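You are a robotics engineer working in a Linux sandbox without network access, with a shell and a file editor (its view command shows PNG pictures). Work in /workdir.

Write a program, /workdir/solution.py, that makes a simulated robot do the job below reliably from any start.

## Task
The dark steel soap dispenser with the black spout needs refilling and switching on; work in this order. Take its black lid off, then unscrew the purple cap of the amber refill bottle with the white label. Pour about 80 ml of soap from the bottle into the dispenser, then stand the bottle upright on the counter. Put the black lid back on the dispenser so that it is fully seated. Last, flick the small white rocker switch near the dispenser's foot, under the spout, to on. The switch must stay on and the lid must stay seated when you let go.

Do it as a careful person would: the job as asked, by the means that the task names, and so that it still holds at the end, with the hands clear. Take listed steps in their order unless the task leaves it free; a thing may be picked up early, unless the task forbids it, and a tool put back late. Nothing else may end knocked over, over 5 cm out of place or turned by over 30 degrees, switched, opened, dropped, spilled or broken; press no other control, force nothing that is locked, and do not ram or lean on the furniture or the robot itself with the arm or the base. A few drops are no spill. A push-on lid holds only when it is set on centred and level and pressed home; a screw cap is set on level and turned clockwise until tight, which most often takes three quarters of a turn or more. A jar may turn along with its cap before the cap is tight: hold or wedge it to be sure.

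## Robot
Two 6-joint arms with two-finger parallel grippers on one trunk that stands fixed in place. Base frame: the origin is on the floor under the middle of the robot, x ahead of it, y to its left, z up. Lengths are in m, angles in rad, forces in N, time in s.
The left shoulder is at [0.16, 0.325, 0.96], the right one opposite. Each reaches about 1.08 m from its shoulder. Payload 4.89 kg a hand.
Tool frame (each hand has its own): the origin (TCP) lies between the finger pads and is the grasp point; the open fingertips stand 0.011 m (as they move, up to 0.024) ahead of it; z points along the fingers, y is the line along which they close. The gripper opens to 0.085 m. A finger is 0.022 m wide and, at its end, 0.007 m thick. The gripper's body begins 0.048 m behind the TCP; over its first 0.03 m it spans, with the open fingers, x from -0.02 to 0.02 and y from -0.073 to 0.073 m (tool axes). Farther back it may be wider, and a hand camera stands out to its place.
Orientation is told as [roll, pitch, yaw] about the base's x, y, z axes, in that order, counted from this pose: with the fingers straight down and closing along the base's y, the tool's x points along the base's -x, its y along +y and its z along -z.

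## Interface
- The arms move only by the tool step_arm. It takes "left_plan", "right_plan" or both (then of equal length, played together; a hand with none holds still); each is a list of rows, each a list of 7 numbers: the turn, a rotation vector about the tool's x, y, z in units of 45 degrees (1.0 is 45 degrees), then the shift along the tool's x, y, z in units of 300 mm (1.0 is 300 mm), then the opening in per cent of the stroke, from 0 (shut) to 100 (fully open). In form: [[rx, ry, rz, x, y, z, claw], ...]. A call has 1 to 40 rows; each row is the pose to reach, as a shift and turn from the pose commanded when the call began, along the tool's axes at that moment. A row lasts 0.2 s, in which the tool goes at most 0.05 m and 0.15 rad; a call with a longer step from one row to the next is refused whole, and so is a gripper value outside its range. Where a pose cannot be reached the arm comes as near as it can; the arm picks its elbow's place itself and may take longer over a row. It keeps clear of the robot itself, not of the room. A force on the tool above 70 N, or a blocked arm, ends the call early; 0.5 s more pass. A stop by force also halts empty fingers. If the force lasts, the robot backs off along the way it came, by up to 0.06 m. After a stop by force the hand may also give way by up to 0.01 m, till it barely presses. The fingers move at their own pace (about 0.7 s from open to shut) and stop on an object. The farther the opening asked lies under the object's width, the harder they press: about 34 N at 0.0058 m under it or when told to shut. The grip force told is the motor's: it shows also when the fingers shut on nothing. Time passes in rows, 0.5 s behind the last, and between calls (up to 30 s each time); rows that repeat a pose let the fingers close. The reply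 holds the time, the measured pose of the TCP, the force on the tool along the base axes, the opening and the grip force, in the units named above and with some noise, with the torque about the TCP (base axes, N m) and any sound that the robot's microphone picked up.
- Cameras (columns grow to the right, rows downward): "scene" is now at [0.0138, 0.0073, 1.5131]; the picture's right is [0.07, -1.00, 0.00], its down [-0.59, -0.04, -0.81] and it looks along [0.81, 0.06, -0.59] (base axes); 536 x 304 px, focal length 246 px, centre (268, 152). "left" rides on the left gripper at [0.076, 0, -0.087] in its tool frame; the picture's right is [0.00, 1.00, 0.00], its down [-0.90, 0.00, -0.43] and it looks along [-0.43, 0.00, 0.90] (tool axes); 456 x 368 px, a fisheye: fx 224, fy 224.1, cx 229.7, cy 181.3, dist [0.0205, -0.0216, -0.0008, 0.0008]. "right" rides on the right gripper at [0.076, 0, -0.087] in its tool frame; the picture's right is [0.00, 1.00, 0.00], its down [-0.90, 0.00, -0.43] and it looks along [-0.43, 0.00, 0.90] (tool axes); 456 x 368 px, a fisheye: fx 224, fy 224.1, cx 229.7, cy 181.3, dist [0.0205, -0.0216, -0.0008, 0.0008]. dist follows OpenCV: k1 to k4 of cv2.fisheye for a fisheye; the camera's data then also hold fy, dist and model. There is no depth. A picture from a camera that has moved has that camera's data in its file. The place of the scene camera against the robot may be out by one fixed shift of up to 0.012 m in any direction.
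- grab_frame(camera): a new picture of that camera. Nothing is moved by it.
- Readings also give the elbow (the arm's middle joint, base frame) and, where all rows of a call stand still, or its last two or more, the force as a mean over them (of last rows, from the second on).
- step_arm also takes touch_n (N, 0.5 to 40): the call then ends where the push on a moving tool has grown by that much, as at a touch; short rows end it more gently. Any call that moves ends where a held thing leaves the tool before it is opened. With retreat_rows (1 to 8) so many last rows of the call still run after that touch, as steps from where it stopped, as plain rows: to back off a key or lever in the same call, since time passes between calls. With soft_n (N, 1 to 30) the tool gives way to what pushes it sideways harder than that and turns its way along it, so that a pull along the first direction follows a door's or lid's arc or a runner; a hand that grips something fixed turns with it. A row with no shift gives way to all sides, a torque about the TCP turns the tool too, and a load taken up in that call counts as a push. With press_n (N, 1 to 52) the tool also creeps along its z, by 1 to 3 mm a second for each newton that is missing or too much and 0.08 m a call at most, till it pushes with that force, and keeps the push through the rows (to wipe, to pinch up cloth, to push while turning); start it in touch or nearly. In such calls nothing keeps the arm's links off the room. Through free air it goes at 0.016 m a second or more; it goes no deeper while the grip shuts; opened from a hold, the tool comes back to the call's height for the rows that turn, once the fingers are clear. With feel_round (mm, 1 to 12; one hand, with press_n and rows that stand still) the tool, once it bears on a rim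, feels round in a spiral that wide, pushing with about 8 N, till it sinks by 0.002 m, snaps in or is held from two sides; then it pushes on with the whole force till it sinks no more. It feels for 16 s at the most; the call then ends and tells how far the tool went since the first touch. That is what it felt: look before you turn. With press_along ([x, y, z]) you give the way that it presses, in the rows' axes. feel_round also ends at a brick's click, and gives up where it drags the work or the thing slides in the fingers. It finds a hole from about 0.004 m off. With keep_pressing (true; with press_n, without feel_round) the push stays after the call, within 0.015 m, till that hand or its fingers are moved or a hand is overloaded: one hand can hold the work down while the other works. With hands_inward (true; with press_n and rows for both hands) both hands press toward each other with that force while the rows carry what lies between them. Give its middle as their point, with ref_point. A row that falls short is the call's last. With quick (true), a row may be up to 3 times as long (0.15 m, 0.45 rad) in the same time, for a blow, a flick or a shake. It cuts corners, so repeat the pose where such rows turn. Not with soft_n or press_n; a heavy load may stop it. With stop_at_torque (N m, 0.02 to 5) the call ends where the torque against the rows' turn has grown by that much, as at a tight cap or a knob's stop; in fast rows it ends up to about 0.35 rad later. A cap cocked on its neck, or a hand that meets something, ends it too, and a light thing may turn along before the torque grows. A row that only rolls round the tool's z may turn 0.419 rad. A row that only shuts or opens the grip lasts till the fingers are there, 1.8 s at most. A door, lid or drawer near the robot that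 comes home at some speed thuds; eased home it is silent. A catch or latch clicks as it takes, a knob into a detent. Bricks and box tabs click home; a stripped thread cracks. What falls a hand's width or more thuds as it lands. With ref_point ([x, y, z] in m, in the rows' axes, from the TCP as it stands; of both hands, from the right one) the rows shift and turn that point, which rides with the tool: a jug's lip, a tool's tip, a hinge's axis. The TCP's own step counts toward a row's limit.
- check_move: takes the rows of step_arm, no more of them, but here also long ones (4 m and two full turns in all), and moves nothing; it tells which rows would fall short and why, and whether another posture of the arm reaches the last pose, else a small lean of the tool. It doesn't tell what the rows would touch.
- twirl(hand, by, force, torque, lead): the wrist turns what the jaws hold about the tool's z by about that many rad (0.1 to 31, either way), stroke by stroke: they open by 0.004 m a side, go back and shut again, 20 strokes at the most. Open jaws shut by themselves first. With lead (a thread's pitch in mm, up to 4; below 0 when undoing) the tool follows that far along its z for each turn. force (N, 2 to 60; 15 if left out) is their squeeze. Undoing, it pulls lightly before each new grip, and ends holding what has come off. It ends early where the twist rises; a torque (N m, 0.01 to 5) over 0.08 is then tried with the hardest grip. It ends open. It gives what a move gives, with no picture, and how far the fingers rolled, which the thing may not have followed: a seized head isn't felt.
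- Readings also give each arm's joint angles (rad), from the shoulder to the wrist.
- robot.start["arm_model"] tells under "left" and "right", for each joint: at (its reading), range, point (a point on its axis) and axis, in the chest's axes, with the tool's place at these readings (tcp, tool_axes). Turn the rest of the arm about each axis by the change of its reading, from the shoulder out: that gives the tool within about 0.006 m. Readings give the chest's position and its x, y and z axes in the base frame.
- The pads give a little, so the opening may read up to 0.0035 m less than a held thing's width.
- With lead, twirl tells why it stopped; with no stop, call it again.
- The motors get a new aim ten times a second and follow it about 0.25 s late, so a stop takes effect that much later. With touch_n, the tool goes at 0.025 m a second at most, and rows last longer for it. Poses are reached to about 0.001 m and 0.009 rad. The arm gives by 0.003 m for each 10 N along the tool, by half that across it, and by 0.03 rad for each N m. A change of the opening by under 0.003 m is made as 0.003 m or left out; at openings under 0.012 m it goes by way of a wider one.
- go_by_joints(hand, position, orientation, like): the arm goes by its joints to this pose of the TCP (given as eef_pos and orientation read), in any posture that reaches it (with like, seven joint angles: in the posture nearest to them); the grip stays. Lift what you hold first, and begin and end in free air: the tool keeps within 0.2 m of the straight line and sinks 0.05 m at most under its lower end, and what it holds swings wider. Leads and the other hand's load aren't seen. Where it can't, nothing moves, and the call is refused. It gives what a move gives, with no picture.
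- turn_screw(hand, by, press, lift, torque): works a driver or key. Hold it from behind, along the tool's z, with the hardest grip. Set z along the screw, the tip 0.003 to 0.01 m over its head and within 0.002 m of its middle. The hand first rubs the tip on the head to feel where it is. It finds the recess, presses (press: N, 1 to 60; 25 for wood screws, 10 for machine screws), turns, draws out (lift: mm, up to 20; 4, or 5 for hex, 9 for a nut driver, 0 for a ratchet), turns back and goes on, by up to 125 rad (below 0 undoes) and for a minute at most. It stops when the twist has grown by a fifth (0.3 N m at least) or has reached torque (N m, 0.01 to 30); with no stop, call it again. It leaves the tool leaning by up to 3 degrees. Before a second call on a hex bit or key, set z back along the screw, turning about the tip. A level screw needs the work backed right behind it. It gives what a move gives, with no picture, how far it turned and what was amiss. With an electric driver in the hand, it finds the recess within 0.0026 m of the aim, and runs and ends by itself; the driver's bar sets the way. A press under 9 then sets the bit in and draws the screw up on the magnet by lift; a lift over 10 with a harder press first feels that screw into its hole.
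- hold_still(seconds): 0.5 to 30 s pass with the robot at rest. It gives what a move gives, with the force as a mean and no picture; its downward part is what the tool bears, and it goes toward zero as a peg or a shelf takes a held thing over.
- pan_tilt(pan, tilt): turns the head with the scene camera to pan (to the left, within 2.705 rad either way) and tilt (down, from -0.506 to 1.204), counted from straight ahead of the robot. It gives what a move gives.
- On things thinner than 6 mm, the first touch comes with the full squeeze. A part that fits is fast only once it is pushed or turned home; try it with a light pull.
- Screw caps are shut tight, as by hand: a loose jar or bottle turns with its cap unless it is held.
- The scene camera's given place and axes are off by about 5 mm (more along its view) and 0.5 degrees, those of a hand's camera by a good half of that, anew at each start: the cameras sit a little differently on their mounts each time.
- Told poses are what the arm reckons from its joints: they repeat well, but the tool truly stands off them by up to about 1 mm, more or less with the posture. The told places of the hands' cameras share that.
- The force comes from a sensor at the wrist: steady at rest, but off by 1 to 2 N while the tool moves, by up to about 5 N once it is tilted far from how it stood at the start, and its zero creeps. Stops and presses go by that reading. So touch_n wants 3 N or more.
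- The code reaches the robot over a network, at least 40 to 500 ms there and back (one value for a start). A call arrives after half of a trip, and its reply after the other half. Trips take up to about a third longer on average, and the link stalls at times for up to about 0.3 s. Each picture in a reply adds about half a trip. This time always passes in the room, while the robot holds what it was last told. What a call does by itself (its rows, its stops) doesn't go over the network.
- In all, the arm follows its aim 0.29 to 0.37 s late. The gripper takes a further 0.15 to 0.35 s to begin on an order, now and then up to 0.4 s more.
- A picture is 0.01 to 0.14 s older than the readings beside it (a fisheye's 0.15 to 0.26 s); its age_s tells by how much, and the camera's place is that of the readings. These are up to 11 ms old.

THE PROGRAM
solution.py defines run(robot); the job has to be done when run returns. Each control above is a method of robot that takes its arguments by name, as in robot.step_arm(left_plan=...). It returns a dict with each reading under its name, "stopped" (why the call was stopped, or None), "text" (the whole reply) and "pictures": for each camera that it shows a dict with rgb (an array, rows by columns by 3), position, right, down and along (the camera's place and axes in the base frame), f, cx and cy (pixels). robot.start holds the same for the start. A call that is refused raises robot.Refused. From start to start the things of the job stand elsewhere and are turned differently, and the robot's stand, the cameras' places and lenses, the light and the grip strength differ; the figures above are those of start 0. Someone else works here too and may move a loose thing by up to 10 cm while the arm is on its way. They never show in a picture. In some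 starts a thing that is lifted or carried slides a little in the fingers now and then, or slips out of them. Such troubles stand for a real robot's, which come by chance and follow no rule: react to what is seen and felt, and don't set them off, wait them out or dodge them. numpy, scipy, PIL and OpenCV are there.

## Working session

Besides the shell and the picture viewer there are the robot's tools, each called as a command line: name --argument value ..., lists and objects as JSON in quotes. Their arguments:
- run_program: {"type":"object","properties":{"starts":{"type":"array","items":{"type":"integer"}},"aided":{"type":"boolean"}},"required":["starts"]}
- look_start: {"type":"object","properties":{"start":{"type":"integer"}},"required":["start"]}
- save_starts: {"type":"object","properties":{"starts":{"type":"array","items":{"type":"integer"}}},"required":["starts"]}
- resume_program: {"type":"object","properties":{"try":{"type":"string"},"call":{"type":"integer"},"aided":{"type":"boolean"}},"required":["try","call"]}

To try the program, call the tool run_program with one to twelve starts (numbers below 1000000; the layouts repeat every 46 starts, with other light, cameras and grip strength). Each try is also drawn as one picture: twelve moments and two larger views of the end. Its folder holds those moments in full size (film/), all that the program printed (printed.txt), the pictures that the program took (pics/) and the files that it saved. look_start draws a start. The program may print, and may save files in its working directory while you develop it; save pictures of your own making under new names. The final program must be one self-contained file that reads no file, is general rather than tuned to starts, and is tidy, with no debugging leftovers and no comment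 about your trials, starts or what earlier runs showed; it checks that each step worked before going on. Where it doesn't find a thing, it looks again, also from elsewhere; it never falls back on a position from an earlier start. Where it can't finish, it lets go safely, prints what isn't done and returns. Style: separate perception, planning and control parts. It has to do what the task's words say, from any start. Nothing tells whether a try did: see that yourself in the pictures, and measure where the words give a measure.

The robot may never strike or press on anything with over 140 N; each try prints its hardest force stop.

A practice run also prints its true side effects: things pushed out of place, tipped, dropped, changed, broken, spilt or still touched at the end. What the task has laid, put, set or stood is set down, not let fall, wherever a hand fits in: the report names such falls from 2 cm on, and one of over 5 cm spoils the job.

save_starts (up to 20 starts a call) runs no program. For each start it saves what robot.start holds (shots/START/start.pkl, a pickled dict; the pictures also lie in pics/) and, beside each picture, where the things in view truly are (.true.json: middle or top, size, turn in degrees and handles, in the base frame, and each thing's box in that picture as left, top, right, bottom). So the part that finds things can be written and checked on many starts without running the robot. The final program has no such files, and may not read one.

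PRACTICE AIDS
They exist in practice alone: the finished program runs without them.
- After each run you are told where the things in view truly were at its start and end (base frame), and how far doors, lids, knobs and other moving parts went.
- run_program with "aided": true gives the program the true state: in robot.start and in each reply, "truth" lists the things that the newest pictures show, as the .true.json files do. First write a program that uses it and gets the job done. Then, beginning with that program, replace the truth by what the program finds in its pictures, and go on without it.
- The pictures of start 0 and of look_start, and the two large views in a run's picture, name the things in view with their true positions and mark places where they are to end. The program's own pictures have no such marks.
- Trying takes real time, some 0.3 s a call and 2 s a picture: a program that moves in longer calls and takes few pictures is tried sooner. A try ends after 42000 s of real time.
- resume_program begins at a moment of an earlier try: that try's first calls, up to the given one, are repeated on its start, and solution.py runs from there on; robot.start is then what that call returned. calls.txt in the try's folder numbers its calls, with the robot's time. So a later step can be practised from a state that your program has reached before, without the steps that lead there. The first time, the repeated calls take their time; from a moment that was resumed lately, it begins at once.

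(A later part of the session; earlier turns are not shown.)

```bash
cd /workdir/dev; ls; ls parts; wc -l parts/*.py; cat build.sh; cat ed.py
```

```text
X.py
amount.py
amounts.png
base.py
build.sh
c1.py
calib.pkl
calib.py
d1.txt
d2.txt
dd.sh
dry.py
dry_v1.py
dv.py
e1.py
e2.py
e3.py
e4.py
e5.py
e6.py
e7.py
e8.py
e9.py
ed.py
ev.py
g1.py
g2.py
heldflat.pkl
inject.py
kin.py
layouts.pkl
lg.sh
lib.py
lib_v1.py
lv.py
m175.png
mk.py
mkstates.py
mont.py
mont3.py
p_cam.py
parts
parts_before_tidy
parts_v1
parts_v2
probe1.py
probe2.py
probe3.py
probe4.py
probehead.py
resume.py
shift.pkl
solution_v1_9of10.py
solution_v2_30of31.py
states.pkl
states_old.pkl
sw.png
sw1.py
sw2.py
switchviews.pkl
tagged.pkl
tidy.txt
wrap.py
x.py
x1.py
x2.py
x3.py
x4.py
x5.py
x6.py
x7.py
y1.py
y2.py
y3.py
y4.py
y5.py
y6.py
y7.py
y8.py
y9.py
a_geometry.py
b_shapes.py
c_things.py
d_views.py
e_finding.py
f_soap.py
g_counter.py
h_arms.py
i_plans.py
j_control.py
k_scene.py
l_job.py
   117 parts/a_geometry.py
   103 parts/b_shapes.py
    66 parts/c_things.py
   163 parts/d_views.py
   204 parts/e_finding.py
    37 parts/f_soap.py
   117 parts/g_counter.py
   284 parts/h_arms.py
   354 parts/i_plans.py
    89 parts/j_control.py
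   291 parts/k_scene.py
   429 parts/l_job.py
  2254 total
#!/bin/bash
# build.sh [extra files]: parts (+ dev files) -> solution.py
cd /workdir/dev; cat parts/*.py "$@" > /workdir/solution.py; python3 -m py_compile /workdir/solution.py && wc -l /workdir/solution.py
def sub(f,a,b,n=1):
    import glob
    f=glob.glob('/workdir/dev/parts/'+f+'_*.py')[0] if len(f)==1 else f
    s=open(f).read(); assert s.count(a)>=1,(f,a)
    if n==1: assert s.count(a)==1,(f,a,s.count(a))
    open(f,'w').write(s.replace(a,b))
def cut(f,a,b,new):
    import glob
    f=glob.glob('/workdir/dev/parts/'+f+'_*.py')[0] if len(f)==1 else f
    s=open(f).read(); i=s.index(a); j=s.index(b,i+1) if b else len(s); open(f,'w').write(s[:i]+new+s[j:])
```

```bash
cd /workdir/dev; cat parts/l_job.py
```

```text
# ======================================================================================
# The job
# ======================================================================================

WANTED_ML, SHORT_ML = 80.0, 7.0
CLEAR_LEVEL = 4.0  # lead of the best soap level over any other
LID_PULL = 0.035
SETBACKS_ALLOWED = 8
TROUBLES = (Setback, ArithmeticError, LookupError, ValueError, cv2.error)


class Job:
    """The steps. Each can be begun again after `recover`, whatever part of it was done before."""

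    def __init__(self, robot):
        self.driver = Driver(robot)
        self.scene = Scene(self.driver, {hand: Arm(robot.start, hand) for hand in OTHER})
        self.hands = Hands(self.driver, self.scene)
        self.home = self.left_at = None  # where the dispenser belongs, and where the robot last left it
        self.bottle_home = self.first_level = None
        self.tilt_reached, self.pours_failed = 0.0, 0
        self.lid_loose = self.switched = False

    def steps(self):
        return [self.find_things, self.take_lid_off, self.unscrew_cap, self.pour_soap, self.seat_lid,
                self.switch_on, self.put_dispenser_back]

    # ---- finding and making room

    def find_things(self):
        """find the dispenser and the bottle"""
        driver, scene, views = self.driver, self.scene, []
        driver.call("pan_tilt", pan=0.0, tilt=0.62)
        if driver.pose(RIGHT).axes[2, 2] < -0.9:
            driver.move(RIGHT, Pose(np.array([0.45, -0.45, 1.25]), FINGERS_DOWN), 0.04)
            driver.go_by_joints(RIGHT, PARKED[RIGHT], scene.arms[RIGHT].joints(PARKED[RIGHT]))
        for lookouts in LOOKOUTS:
            for hand in OTHER:
                for pose in (lookouts[hand], PARKED[hand]):
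                    driver.move(hand, pose, 0.04)
                    if pose is lookouts[hand] or lookouts is LOOKOUTS[0]:
                        views.append(scene.view(hand, WORKSPACE))
            if scene.survey(views + [scene.view("scene", WORKSPACE)]):
                self.home = self.left_at = scene.places["dispenser"]
                self.bottle_home = scene.places["bottle"].at
                return
        raise Setback("they are not in sight")

    def recover(self):
        """Empties and parks the hands, and finds everything anew."""
        scene, hands, driver = self.scene, self.hands, self.driver
        if not scene.counter:
            return
        last = {name: place.at for name, place in scene.places.items()}
        for hand in OTHER:
            if scene.carried(hand):
                last[scene.loads[hand].name] = driver.pose(hand).at
        self.clear_hands()
        last.update({name: place.at for name, place in scene.places.items()})
        for name in ("dispenser", "bottle"):
            require(hands.find(name, last.get(name, WORKSPACE)), f"the {name} does not stand anywhere in sight")
        self.left_at = self.left_at or scene.places["dispenser"]
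        if self.lid_loose:
            scene.places.pop("lid", None)
            lies_about = hands.find("lid", last.get("lid", last["dispenser"]))
            scene.reshape("dispenser", OPEN_DISPENSER if lies_about else CLOSED_DISPENSER)
        if scene.shapes["bottle"] is OPEN_BOTTLE:
            scene.places.pop("cap", None)
            bottle = scene.places["bottle"]
            if not hands.find("cap", last.get("cap", bottle.at)) and is_capped(scene.view(RIGHT, bottle.at), bottle):
                scene.reshape("bottle", CAPPED_BOTTLE)

    def clear_hands(self):
        order = sorted(OTHER, key=lambda hand: bool(self.scene.loads[hand]) + (hand == RIGHT) / 2)
        for hand in order:
            self.hands.free(hand)
            self.hands.try_travel(hand, PARKED[hand])
        for hand in order:
            self.hands.park(hand)
            self.driver.grip(hand, WIDE_OPEN)

    def dispenser_home(self):
        """Where the dispenser belongs; if someone else moves it, that place moves along."""
        here = self.scene.places.get("dispenser")
        if not (here and self.left_at):
            return self.home
        return Pose.standing(self.home.at + here.at - self.left_at.at, self.home.yaw + here.yaw - self.left_at.yaw)

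    def reserved(self, **radii):
        """Balls over the place that the dispenser goes back to, and of the given radii round standing things."""
        places = self.scene.places
        surroundings = [(*places[name].at, radius) for name, radius in radii.items() if name in places]
        return np.vstack([placed(CARRIED["dispenser"], self.dispenser_home()), *surroundings])

    def carry_dispenser(self, place):
        self.home, self.left_at = self.dispenser_home(), None
        self.hands.set_down(LEFT, place)
        self.left_at = self.scene.places["dispenser"]

    def move_bottle(self, plan):
        self.hands.grasp(RIGHT, "bottle", plan_bottle_grasp)
        place = at_a_pinch(plan, self.scene.world, self.scene.loads[RIGHT])
        self.hands.set_down(RIGHT, require(place, "there is no place for the bottle"))

    def stand_bottle_clear(self, wish, *volumes):
        clear_of = np.vstack([self.reserved(), *volumes])
        self.move_bottle(lambda world, load: plan_bottle_place(world, load, world.spots_for("bottle", wish, clear_of)))
        self.hands.release(RIGHT)

    def bring_within_reach(self, *needs):
        """Moves the dispenser if, and only as far as, the planners in `needs` cannot find a way otherwise."""
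        world = self.scene.world.without_arms()
        if not all(need(world.having(bottle=None)) for need in needs):
            self.clear_hands()
            place = require(at_a_pinch(plan_dispenser_place, world, needs), "the dispenser is out of reach")
            self.hands.grasp(LEFT, "dispenser", lambda world: plan_body_grip(world, place))
            self.carry_dispenser(place)
            self.hands.release(LEFT)
            self.hands.park(LEFT)

    # ---- opening

    def take_lid_off(self):
        """take the lid off"""
        scene, hands = self.scene, self.hands
        if "lid" in scene.places:
            return
        self.bring_within_reach(plan_steadying, plan_pour, plan_twist_place)
        if not plan_steadying(scene.world):
            hold = at_a_pinch(plan_steadying, scene.world.having(bottle=None))
            require(hold, "there is no room to hold the dispenser")
            swept = scene.world.with_arm(RIGHT, way_in(hold, STANDOFF[RIGHT]), WIDE_OPEN).bulk[RIGHT]
            self.stand_bottle_clear(scene.places["bottle"].at, swept)
        hands.grasp(RIGHT, "dispenser", plan_steadying)
        hands.approach(LEFT, "dispenser", plan_lid_pull)
        self.pull_lid()
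        self.lay_lid_aside()
        hands.release(RIGHT)
        hands.park(LEFT)

    def pull_lid(self):
        """Pulls the lid straight up. The dispenser may slide up in the other hand meanwhile, so it is stood again."""
        scene, hands, driver = self.scene, self.hands, self.driver
        gripped_at, unloaded = driver.pose(LEFT).at, driver.force(LEFT)[2]
        hands.close(LEFT, "lid", scene.places["dispenser"] @ LID_SEAT)
        self.lid_loose = True
        driver.push(LEFT, UP * LID_PULL, 0.0015)
        if driver.force(LEFT)[2] < unloaded - 4:
            driver.push(LEFT, gripped_at - driver.pose(LEFT).at)
            hands.release(LEFT)
            raise Setback("the lid does not come off")
        hands.lower(RIGHT, LID_PULL)
        scene.check_load(LEFT)
        scene.reshape("dispenser", OPEN_DISPENSER)

    def lay_lid_aside(self):
        """Lays the lid toward the left arm, clear of the places that the dispenser and the bottle will need."""
        scene = self.scene
        twist_place = plan_twist_place(scene.world.without_arms().having(bottle=None))
        keep = [self.reserved()] + ([[(*twist_place.at, 0.06)]] if twist_place else [])
        wish = scene.places["dispenser"].at + 0.16 * heading(deg(125))
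        self.hands.lay_aside(LEFT, wish, np.vstack(keep), plan_lid_pick)
        scene.track("lid", LEFT)

    def unscrew_cap(self):
        """unscrew the cap"""
        scene, hands, driver = self.scene, self.hands, self.driver
        if self.first_level is None:
            self.first_level = self.gauge_full_bottle()
        if scene.shapes["bottle"] is OPEN_BOTTLE:
            return
        self.bring_within_reach(plan_twist_place)
        hands.grasp(RIGHT, "bottle", plan_bottle_grasp)
        if not plan_twist(scene.world):
            self.move_bottle(plan_twist_place)
        hands.approach(LEFT, "bottle", plan_twist, CAP_STANDOFF)
        replies = (driver.call("twirl", hand=LEFT, by=-7, force=30, torque=2, lead=-3) for _ in range(3))
        require(any("still held" in reply["text"] for reply in replies), "the cap does not come off its thread")
        scene.reshape("bottle", OPEN_BOTTLE)
        hands.close(LEFT, "cap", Pose(driver.pose(LEFT).at - UP * (CAP_GRIP_HEIGHT - CAP_BOTTOM)))
        driver.move(LEFT, driver.pose(LEFT).raised(0.022), 0.004, touch_n=8)
        scene.check_load(LEFT)
        hands.lay_aside(LEFT, scene.places["bottle"].at + 0.12 * heading(deg(90)), self.reserved(lid=0.08))

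    # ---- pouring

    def gauge_soap(self, highest):
        """The level in the standing bottle and how clearly it shows, from one side after another."""
        scene, sightings, level, lead = self.scene, [], 0.0, 0.0
        for hand in (RIGHT, LEFT):
            self.hands.park(OTHER[hand])
            looks = plan_looks(scene.world, hand, scene.places["bottle"].at + UP * 0.05, 0.26, deg(58))
            for _ in self.hands.visit(hand, looks):
                place = scene.track("bottle", hand)
                if shows_inside(scene.seen_in["bottle"][-1], place):
                    sightings.append((scene.seen_in["bottle"][-1], place))
                    level, lead = measure_level(sightings, highest)
                if len(sightings) >= (2 if lead >= CLEAR_LEVEL else 3):
                    self.hands.park(LEFT)
                    return level, lead
        self.hands.park(LEFT)
        return level, lead

    def gauge_full_bottle(self):
        """Turns the label out of the way if need be."""
        hands = self.hands
        for _ in range(3):
            level, lead = self.gauge_soap(0.11)
            if lead >= CLEAR_LEVEL / 2:
                return level
            hands.grasp(RIGHT, "bottle", lambda world: plan_bottle_grasp(world, SWINGS_DOWN))
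            self.move_bottle(plan_bottle_turn)
            hands.release(RIGHT)
        raise Setback("the soap's level does not show")

    def pour_soap(self):
        """pour the soap and stand the bottle on the counter"""
        keep = (self.first_level - BOTTLE_FLOOR) * ML_PER_METRE - WANTED_ML
        tilt = tilt_leaving(keep)
        for _ in range(4):
            if self.tilt_reached:
                level, lead = self.gauge_soap(self.first_level + 0.002)
                left = (level - BOTTLE_FLOOR) * ML_PER_METRE
                if lead < CLEAR_LEVEL / 2 or left < max(keep, 0) + SHORT_ML or self.tilt_reached >= STEEPEST:
                    self.hands.park(RIGHT)
                    return
                tilt = min(self.tilt_reached + tilt_leaving(keep) - tilt_leaving(left), STEEPEST)
            self.tip_bottle(tilt)
            self.stand_bottle()
        raise Setback("too little soap comes out")

    def tip_bottle(self, tilt):
        """Rolls the bottle over the dispenser to the angle at which all but the wanted amount stays in."""
        scene, hands, driver = self.scene, self.hands, self.driver
        self.bring_within_reach(plan_pour)
        hands.grasp(RIGHT, "bottle", plan_bottle_grasp)
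        dispenser = scene.places["dispenser"]
        plan = at_a_pinch(plan_watched_pour, scene.world, scene.loads[RIGHT], driver.pose(RIGHT), self.pours_failed)
        pour, looks = require(plan, "there is no room to pour")
        self.pours_failed += 1
        require(next(hands.visit(LEFT, looks), None), "there is no view of the dispenser")
        self.confirm_dispenser(dispenser)
        hands.travel(RIGHT, pour.pose(scene.places["dispenser"], hands.lift(RIGHT).seat, 0.0))
        tilts = [0.0, deg(60), deg(85), tilt]
        try:
            for start, end in zip(tilts, tilts[1:]):
                self.roll_bottle(pour, start, end, scene.check_load(RIGHT).seat, self.confirm_dispenser(dispenser))
            self.tilt_reached, self.pours_failed = tilt, self.pours_failed - 1
            driver.wait(12)
        finally:
            self.right_bottle(pour)

    def confirm_dispenser(self, planned_for):
        place = self.scene.track("dispenser", LEFT)
        require(planned_for.gap_to(place)[0] < 0.02, "the dispenser has been moved")
        return place

    def roll_bottle(self, pour, start, end, seat, dispenser):
        tilts = np.linspace(start, end, int(abs(end - start) / deg(4)) + 2)
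        self.driver.follow(RIGHT, [pour.pose(dispenser, seat, tilt) for tilt in tilts])

    def right_bottle(self, pour):
        """Rolls the bottle back the way it came, pausing for the last drops."""
        if self.scene.holds(RIGHT, "bottle"):
            seat = self.scene.loads[RIGHT].seat
            tilt = (self.driver.pose(RIGHT) @ seat).lean
            dispenser = Pose(self.driver.pose(RIGHT).at - pour.pose(Pose(np.zeros(3)), seat, tilt).at)
            self.roll_bottle(pour, tilt, min(tilt, deg(75)), seat, dispenser)
            self.driver.wait(1.5)
            self.roll_bottle(pour, min(tilt, deg(75)), 0.0, seat, dispenser)

    def stand_bottle(self):
        """Stands the bottle about where it was, but clear of the hand's way to the switch."""
        scene = self.scene
        switching = plan_switching(scene.world.having(bottle=None))
        keep = [self.reserved(dispenser=0.13, lid=0.13)]
        if switching:
            _, place, poke = switching
            keep.append(scene.world.with_arm(RIGHT, poke.sweep(place), 0.0).bulk[RIGHT] + [0, 0, 0, AMPLE])
        self.stand_bottle_clear(self.bottle_home, *keep)

    # ---- closing and switching on

    def seat_lid(self):
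        """put the lid back on"""
        scene, hands = self.scene, self.hands
        if not self.lid_loose:
            return
        self.take_lid_off()
        self.bring_within_reach(plan_lid_fetch, plan_lid_pull)
        if not at_a_pinch(plan_lid_pick, scene.world):
            scene.put("lid", scene.places["lid"].turned(UP * np.pi))  # the oval fits either way round
        if not at_a_pinch(plan_lid_pick, scene.world):
            hands.grasp(LEFT, "lid", plan_lid_fetch)
            self.lay_lid_aside()
        hands.grasp(LEFT, "lid", plan_lid_pick)
        if is_upturned(scene.seen_in["lid"], scene.places["lid"]):
            self.turn_lid_over()
            raise Setback("the lid lay upside down")
        hands.lift(LEFT)
        scene.put("dispenser", scene.places["dispenser"])
        for aside, height in ((0.05, 0.045), (0.035, 0.035), (0.0, 0.03)):
            over = scene.places["dispenser"] @ LID_SEAT @ scene.check_load(LEFT).seat.inverse()
            lookout = over.shifted(UP * height - aside * unit(over.axes[:, 0] * [1, 1, 0]))
            if hands.try_travel(LEFT, lookout) or not aside:
                scene.track("dispenser", LEFT)
        offsets = [np.zeros(3), *ring([0.003], 0.0, count=6)]
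        require(any(self.press_lid(offset) for offset in offsets), "the lid does not snap on")
        self.lid_loose = False
        scene.reshape("dispenser", CLOSED_DISPENSER)
        hands.release(LEFT)

    def turn_lid_over(self):
        """Takes the held lid anew at a slant, stands it on its edge past the upright, and lets it tip over."""
        scene, hands, driver = self.scene, self.hands, self.driver
        hands.lay_aside(LEFT, scene.places["lid"].at, self.reserved(), plan_overturning_grip)
        hands.grasp(LEFT, "lid", plan_overturning_grip)
        load = hands.lift(LEFT)
        driver.move(LEFT, driver.pose(LEFT).raised(LID_RADII[0]), 0.01)
        place = at_a_pinch(plan_overturning, scene.world, load, driver.pose(LEFT))
        hands.set_down(LEFT, require(place, "there is no room to turn the lid over"))
        hands.release(LEFT)

    def press_lid(self, offset):
        """Sets the lid on the rim and presses ever harder; tells whether it snapped in or holds against a pull."""
        scene, hands, driver = self.scene, self.hands, self.driver
        goal = scene.places["dispenser"] @ LID_SEAT.shifted(offset) @ scene.check_load(LEFT).seat.inverse()
        require(driver.pose(LEFT).gap_to(goal)[0] < 0.05, "the dispenser has been moved")
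        driver.move(LEFT, goal.raised(0.015), 0.008)
        driver.move(LEFT, goal.raised(0.01), 0.008)
        unloaded = driver.force(LEFT)[2]
        require(driver.push(LEFT, -UP * 0.022, 0.0012, touch_n=4), "the lid did not meet the rim")
        driver.sounds.clear()
        for newtons in (18, 30, 48):
            hands.bear_down(LEFT, newtons)
            if "snap" in driver.sounds:
                hands.bear_down(LEFT, 3)
                return True
        hands.bear_down(LEFT, unloaded + 2)
        if driver.push(LEFT, UP * 0.008, 0.001, touch_n=5) and driver.force(LEFT)[2] < unloaded - 1.5:
            hands.bear_down(LEFT, 30)
            hands.bear_down(LEFT, 3)
            return True
        return False

    def switch_on(self):
        """flick the switch on"""
        scene, hands, driver = self.scene, self.hands, self.driver
        if self.switched:
            return
        hands.grasp(LEFT, "dispenser", lambda world: (plan_switching(world) or [None])[0])
        plan = at_a_pinch(plan_switching, scene.world, [driver.pose(LEFT)])
        _, place, poke = require(plan, "the switch is out of reach")
        if max(place.gap_to(scene.places["dispenser"])) > 0.001:
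            self.carry_dispenser(place)
        driver.grip(RIGHT, 0.0)
        hands.bear_down(LEFT, 12)
        for back in (POKE_STANDOFF, 0.03):
            hands.travel(RIGHT, poke.ready(scene.places["dispenser"]).backed(back))
            scene.track("dispenser", RIGHT, close=True)
        driver.move(RIGHT, poke.ready(scene.places["dispenser"]).backed(0.03))
        for hold, push, higher in ((12, 10, 0.0), (28, 20, 0.0), (28, 20, 0.003), (45, 36, 0.001)):
            hands.bear_down(LEFT, hold)
            if self.poke_switch(poke, push, higher):
                break
        driver.move(RIGHT, poke.ready(scene.places["dispenser"]).backed(POKE_STANDOFF))
        hands.bear_down(LEFT, 3)
        require(self.switched, "the switch did not click")
        scene.sensor_live = True
        hands.park(RIGHT)

    def poke_switch(self, poke, newtons, higher):
        driver, dispenser = self.driver, self.scene.places["dispenser"].raised(higher)
        driver.sounds.clear()
        driver.push(RIGHT, poke.ready(dispenser).at - driver.pose(RIGHT).at, 0.005, touch_n=6)
        pressed = poke.pose(dispenser, 0.009 + 0.0003 * newtons)
        driver.push(RIGHT, pressed.at - driver.pose(RIGHT).at, 0.001, touch_n=newtons)
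        self.switched = "click" in driver.sounds
        driver.move(RIGHT, poke.pose(dispenser, -0.018), 0.008)
        return self.switched

    def put_dispenser_back(self):
        """leave the dispenser where it stood, with the hands clear"""
        scene, hands = self.scene, self.hands
        home = self.dispenser_home()
        distance, angle = scene.places["dispenser"].gap_to(home)
        if distance > 0.015 or angle > deg(8):
            world = scene.world.having(beam=None)
            if scene.loads[LEFT] and moving_room(world, self.driver.pose(LEFT), home, setting_room) < MARGIN:
                hands.release(LEFT)
            if not scene.loads[LEFT]:
                home = require(at_a_pinch(plan_way_home, world, home), "its place is out of reach")
                hands.grasp(LEFT, "dispenser", lambda world: plan_body_grip(world.having(beam=None), home))
            self.carry_dispenser(home)
        if scene.loads[LEFT]:
            hands.release(LEFT)
        scene.track("dispenser", LEFT)
        hands.park(LEFT)

    def give_up(self):
        """Sets down what is still held, straight down if need be, and takes the hands away."""
        for hand in OTHER if self.scene.counter else ():
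            with contextlib.suppress(*TROUBLES):
                self.hands.free(hand)
            with contextlib.suppress(*TROUBLES):
                if self.scene.loads[hand]:
                    any(self.driver.push(hand, -UP * 0.06, touch_n=4) for _ in range(6))
                    self.hands.release(hand)
                self.hands.park(hand)


def run(robot):
    job = Job(robot)
    pending, setbacks, upset = job.steps(), 0, False
    while pending:
        try:
            if upset:
                job.recover()
            upset = False
            pending[0]()
            pending.pop(0)
        except TROUBLES as trouble:
            setbacks, upset = setbacks + 1, True
            if setbacks > SETBACKS_ALLOWED:
                job.give_up()
                print(f"Stopped: {trouble}. Not done: {'; '.join(step.__doc__ for step in pending)}.")
                return
```

```bash
cd /workdir/dev; cat parts/a_geometry.py parts/b_shapes.py parts/c_things.py
```

```text
"""Refill the soap dispenser and switch it on.

The right hand works from the side: it steadies the dispenser, pours, and flicks the switch.
The left hand works from above: it handles the lid and the cap, and holds or turns the dispenser.

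Parts: geometry, perception (pictures to poses), planning (poses to collision-free motions),
control (motions to robot calls), and the job that ties them together.
"""

import contextlib
import itertools
import re
from dataclasses import dataclass, field, replace
from functools import cached_property

import cv2
import numpy as np
from scipy import ndimage
from scipy.spatial import ConvexHull
from scipy.spatial.distance import cdist
from scipy.spatial.transform import Rotation

# ======================================================================================
# Geometry
# ======================================================================================

UP = np.array([0.0, 0.0, 1.0])
FINGERS_DOWN = np.diag([-1.0, 1.0, -1.0])
deg = np.radians


def unit(vectors):
    vectors = np.asarray(vectors, float)
    return vectors / (np.linalg.norm(vectors, axis=-1, keepdims=True) + 1e-15)


def wrap(angle):
    return (angle + np.pi) % (2 * np.pi) - np.pi


def heading(azimuth):
    return np.array([np.cos(azimuth), np.sin(azimuth), 0.0])


def azimuth_of(vector):
    return np.arctan2(vector[1], vector[0])


def turn(vector):
    """Rotation matrix of a rotation vector."""
    return cv2.Rodrigues(np.asarray(vector, float))[0]


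def turn_vector(matrix):
    return Rotation.from_matrix(matrix).as_rotvec()


def axes_along(z, x):
    """Right-handed axes with the given z, and with x as near the given one as can be."""
    z = unit(z)
    x = unit(x - z * (z @ x))
    return np.column_stack([x, np.cross(z, x), z])


@dataclass(frozen=True, eq=False)
class Pose:
    at: np.ndarray
    axes: np.ndarray = field(default_factory=lambda: np.eye(3))

    @staticmethod
    def standing(at, yaw=0.0):
        return Pose(np.asarray(at, float), turn(UP * yaw))

    @property
    def yaw(self):
        return azimuth_of(self.axes[:, 0])

    @property
    def lean(self):
        return np.arccos(np.clip(self.axes[2, 2], -1, 1))

    def point(self, local):
        return np.asarray(local, float) @ self.axes.T + self.at

    def local(self, points):
        return (np.asarray(points, float) - self.at) @ self.axes

    def __matmul__(self, other):
        return Pose(self.point(other.at), self.axes @ other.axes)

    def inverse(self):
        return Pose(-self.at @ self.axes, self.axes.T)

    def shifted(self, shift):
        return Pose(self.at + shift, self.axes)

    def raised(self, height):
        return self.shifted(UP * height)

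    def backed(self, distance):
        return self.shifted(-distance * self.axes[:, 2])

    def turned(self, vector, about=None):
        about = self.at if about is None else about
        return Pose(about + turn(vector) @ (self.at - about), turn(vector) @ self.axes)

    def gap_to(self, other):
        """Distance and angle to another pose."""
        cosine = (np.trace(self.axes.T @ other.axes) - 1) / 2
        return np.linalg.norm(other.at - self.at), np.arccos(np.clip(cosine, -1, 1))

    def line_to(self, goal, stride=0.04, swing=0.13):
        """Evenly spaced poses up to and including the goal."""
        rotation = turn_vector(self.axes.T @ goal.axes)
        count = max(1, int(np.ceil(max(np.linalg.norm(goal.at - self.at) / stride, np.linalg.norm(rotation) / swing))))
        return [Pose(self.at + (goal.at - self.at) * part, self.axes @ turn(rotation * part))
                for part in np.arange(1, count + 1) / count]


# ======================================================================================
# Perception: shapes
# ======================================================================================

class Solid:
    """The convex hull of some points, rounded outward. `shade` is +1 for a part that is darker
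    than what lies round it, -1 for a brighter one, and 0 where it may be either."""

    def __init__(self, core, rounding, shade=0):
        self.core, self.rounding, self.shade = np.asarray(core, float), rounding, shade
        planes = np.unique(ConvexHull(self.core).equations.round(5), axis=0)
        self.normals, self.offsets = planes[:, :3], planes[:, 3] - rounding

    @staticmethod
    def box(x, y, z, rounding, shade=0):
        spans = [(min(span) + rounding, max(span) - rounding) for span in (x, y, z)]
        return Solid(list(itertools.product(*spans)), rounding, shade)

    @staticmethod
    def drum(radii, z, rounding, shade=0, x=0.0):
        levels = (z[0] + rounding, z[1] - rounding)
        return Solid(np.vstack([ring(np.subtract(radii, rounding), level, x) for level in levels]), rounding, shade)

    def outline(self, eye, spacing):
        """Points on the silhouette as seen from `eye`, with their outward normals."""
        middle = self.core.mean(axis=0)
        seen = (self.core - eye) @ axes_along(middle - eye, np.array([0.48, 0.6, 0.64]))
        flat = 1000 * seen[:, :2] / np.maximum(seen[:, 2:], 1e-3)
        order = cv2.convexHull(flat.astype(np.float32), returnPoints=False).ravel()
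        points, normals = trace(self.core[np.r_[order, order[0]]], eye, spacing, middle)
        return points + self.rounding * normals, normals

    def hides(self, eye, points):
        slope = (points - eye) @ self.normals.T
        reach = -(self.normals @ eye + self.offsets) / np.where(np.abs(slope) < 1e-9, 1e-9, slope)
        enters = np.where(slope <= -1e-9, reach, 0).max(axis=1)
        leaves = np.where(slope > -1e-9, reach, 1).min(axis=1)
        return enters < np.minimum(leaves, 1)


class Crease:
    """A line on a thing's surface; `shade` compares its inner side with its outer one."""

    def __init__(self, corners, shade=0, closed=True):
        self.corners, self.shade = np.vstack([corners, corners[:1]]) if closed else np.array(corners), shade

    def outline(self, eye, spacing):
        return trace(self.corners, eye, spacing, self.corners.mean(axis=0))

    def hides(self, eye, points):
        return np.zeros(len(points), bool)


class Brow(Crease):
    """The edge of a glossy top face, which shows only above the wall that is turned to the eye."""

    def outline(self, eye, spacing):
        points, normals = super().outline(eye, spacing)
        shown = (unit(points - self.corners.mean(axis=0)) * unit(eye - points)).sum(axis=1) > 0.1
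        return points[shown], normals[shown]


def ring(radii, z, x=0.0, count=48):
    angles = np.arange(count) * 2 * np.pi / count
    return np.column_stack([x + radii[0] * np.cos(angles), radii[-1] * np.sin(angles), np.full(count, z)])


def trace(corners, eye, spacing, inside):
    """Samples along a line, evenly spaced as the eye sees it, and normals across the line of sight."""
    sides = np.diff(corners, axis=0)
    across = np.cross(unit(corners[:-1] + sides / 2 - eye), sides)
    ends = np.r_[0, np.cumsum(np.linalg.norm(across, axis=1) + 1e-12)]
    marks = np.arange(spacing / 2, ends[-1], spacing)
    index = np.searchsorted(ends, marks) - 1
    points = corners[index] + sides[index] * ((marks - ends[index]) / np.diff(ends)[index])[:, None]
    normals = unit(across[index])
    return points, normals * np.sign(((points - inside) * normals).sum(axis=1, keepdims=True))


@dataclass
class Shape:
    """The parts whose outlines are matched, and further ones that only hide them."""
    parts: list
    covers: list = field(default_factory=list)

    def edges(self, pose, eye, spacing=0.004):
        """Visible outline points, their outward normals (both in the base frame) and their shades.
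        A dark part shows no edge in front of another dark one."""
        eye = pose.local(eye)
        found = []
        for part in self.parts:
            points, normals = part.outline(eye, spacing)
            probes = points + 0.0005 * normals + 0.002 * unit(eye - points)
            shown = np.ones(len(points), bool)
            for other in self.parts + self.covers:
                if other is not part:
                    both_dark = part.shade > 0 and other.shade > 0 and isinstance(part, Solid)
                    shown &= ~other.hides(eye, eye + (probes - eye) * (10 if both_dark else 1))
            found.append(np.column_stack([points, normals, np.full(len(points), part.shade)])[shown])
        found = np.vstack(found)
        return pose.point(found[:, :3]), found[:, 3:6] @ pose.axes.T, found[:, 6]


# The dispenser's frame lies on the counter under the middle of its lid, with x along the spout.
BODY_X, BODY_RADIUS, RIM_HEIGHT = 0.003, 0.036, 0.150
LID_RADII, LID_HEIGHT = (0.028, 0.035), 0.014
LID_PROFILE = ((0.0, 0.0), (0.0005, 0.0115), (0.0025, 0.0138))  # (inset, height)
SPOUT_TOP = 0.172
SWITCH_X, SWITCH_Z = 0.045, 0.030
# The bottle's frame lies in the middle of its foot; its profile is given as (radius, height).
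BOTTLE_PROFILE = ((0.030, 0.0), (0.033, 0.004), (0.033, 0.115), (0.0324, 0.133), (0.0313, 0.142), (0.0281, 0.150),
                  (0.0125, 0.180))
BOTTLE_RADIUS, MOUTH_HEIGHT = 0.033, 0.198
BOTTLE_FLOOR, ML_PER_METRE = 0.006, 3050.0
# How many millilitres stay in the bottle at a tilt, in degrees.
RETAINED = ((1, 125), (4, 121), (7, 118), (12, 115), (16, 112), (24, 108), (38, 104), (63, 100), (88, 96), (125, 90),
            (220, 85), (320, 80))
CAP_RADIUS, CAP_BOTTOM, CAP_TOP = 0.0169, 0.186, 0.2003


def lid_solid(bottom, shade, upside_down=False):
    return Solid(np.vstack([ring(np.subtract(LID_RADII, inset), bottom + (LID_HEIGHT - z if upside_down else z))
                            for inset, z in LID_PROFILE]), 0.0, shade)


SPOUT = Solid.box((0.031, 0.1074), (-0.0166, 0.0166), (0.1526, 0.1715), 0.004, shade=1)
SWITCH = Solid.box((0.037, SWITCH_X), (-0.007, 0.007), (SWITCH_Z - 0.010, SWITCH_Z + 0.010), 0.001, shade=-1)
OPEN_DISPENSER = Shape(
    parts=[Solid.drum([0.0354], (0, 0.1495), 0.001, x=BODY_X), SPOUT, SWITCH,
           Solid.box((0.034, 0.041), (-0.0143, 0.0143), (0.118, 0.157), 0.001, shade=1),
           Crease(ring([0.0338], 0.1508, BODY_X), shade=1), Crease(ring([0.0363], 0.1508, BODY_X), shade=-1)],
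    covers=[Solid.drum([0.0325], (0.148, 0.1494), 0.0, shade=1, x=BODY_X)])
CLOSED_DISPENSER = Shape(OPEN_DISPENSER.parts + [lid_solid(RIM_HEIGHT, shade=1)], OPEN_DISPENSER.covers)
COLUMN = Shape([Solid.drum([0.035], (0, 0.158), 0.002)])
LID = Shape([lid_solid(0.0, shade=0), Brow(ring(np.subtract(LID_RADII, 0.0013), 0.0113), shade=-1)])
UPTURNED_LID = Shape([lid_solid(0.0, shade=0, upside_down=True), Brow(ring(LID_RADII, LID_HEIGHT), shade=-1)])

BOTTLE_BODY = Solid(np.vstack([ring([radius], z) for radius, z in BOTTLE_PROFILE]), 0.0)
COLLAR = Solid.drum([0.0165], (0.180, 0.1826), 0.0012)
NECK = Solid.drum([0.0134], (0.181, MOUTH_HEIGHT), 0.0003)
CAPPED_BOTTLE = Shape([BOTTLE_BODY, COLLAR, Solid.drum([CAP_RADIUS], (CAP_BOTTOM, CAP_TOP), 0.001)], [NECK])
OPEN_BOTTLE = Shape([BOTTLE_BODY, COLLAR, NECK])
CAP = Shape([Solid.drum([CAP_RADIUS], (0, CAP_TOP - CAP_BOTTOM), 0.001)])

WIDE_OPEN, FINGER_HALF_WIDTH = 0.085, 0.011
OPEN_FINGERS = Shape([crease for side in (-1, 1) for crease in (
    Crease([(0.0097, side * y, z)
            for y, z in ((0.0451, 0.0101), (0.0505, 0.0101), (0.0505, -0.0249), (0.0451, -0.0249))]),
    Crease([(x, side * 0.0429, z) for x, z in ((0.007, 0.0114), (-0.0109, 0.0114), (-0.0109, -0.02))], closed=False))])


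def finger_reach(width):
    """How far the fingertips stand ahead of the TCP at an opening."""
    return 0.024 - 0.057 * (1 - np.sqrt(1 - np.clip((width / 2 - 0.005) / 0.057, -1, 1) ** 2))


def hand_solids(width):
    """Generous solids round the pads, the links and the palm, in the tool's frame."""
    tip, half = finger_reach(width), width / 2
    solids = [Solid.box((-0.03, 0.034), (-0.04, 0.04), (-0.10, -0.06), 0.002)]
    for side in (-1, 1):
        pad = (side * half, side * (half + 0.010))
        solids.append(Solid.box((-0.012, 0.012), pad, (tip - 0.04, tip + 0.001), 0.001))
        links = [(half - 0.001, tip - 0.038), (half + 0.012, tip - 0.028), (half + 0.028, tip - 0.046),
                 (0.068, -0.08), (0.003, -0.08)]
        solids.append(Solid([(x, side * y, z) for x in (-0.018, 0.018) for y, z in links], 0.002))
    return solids
```

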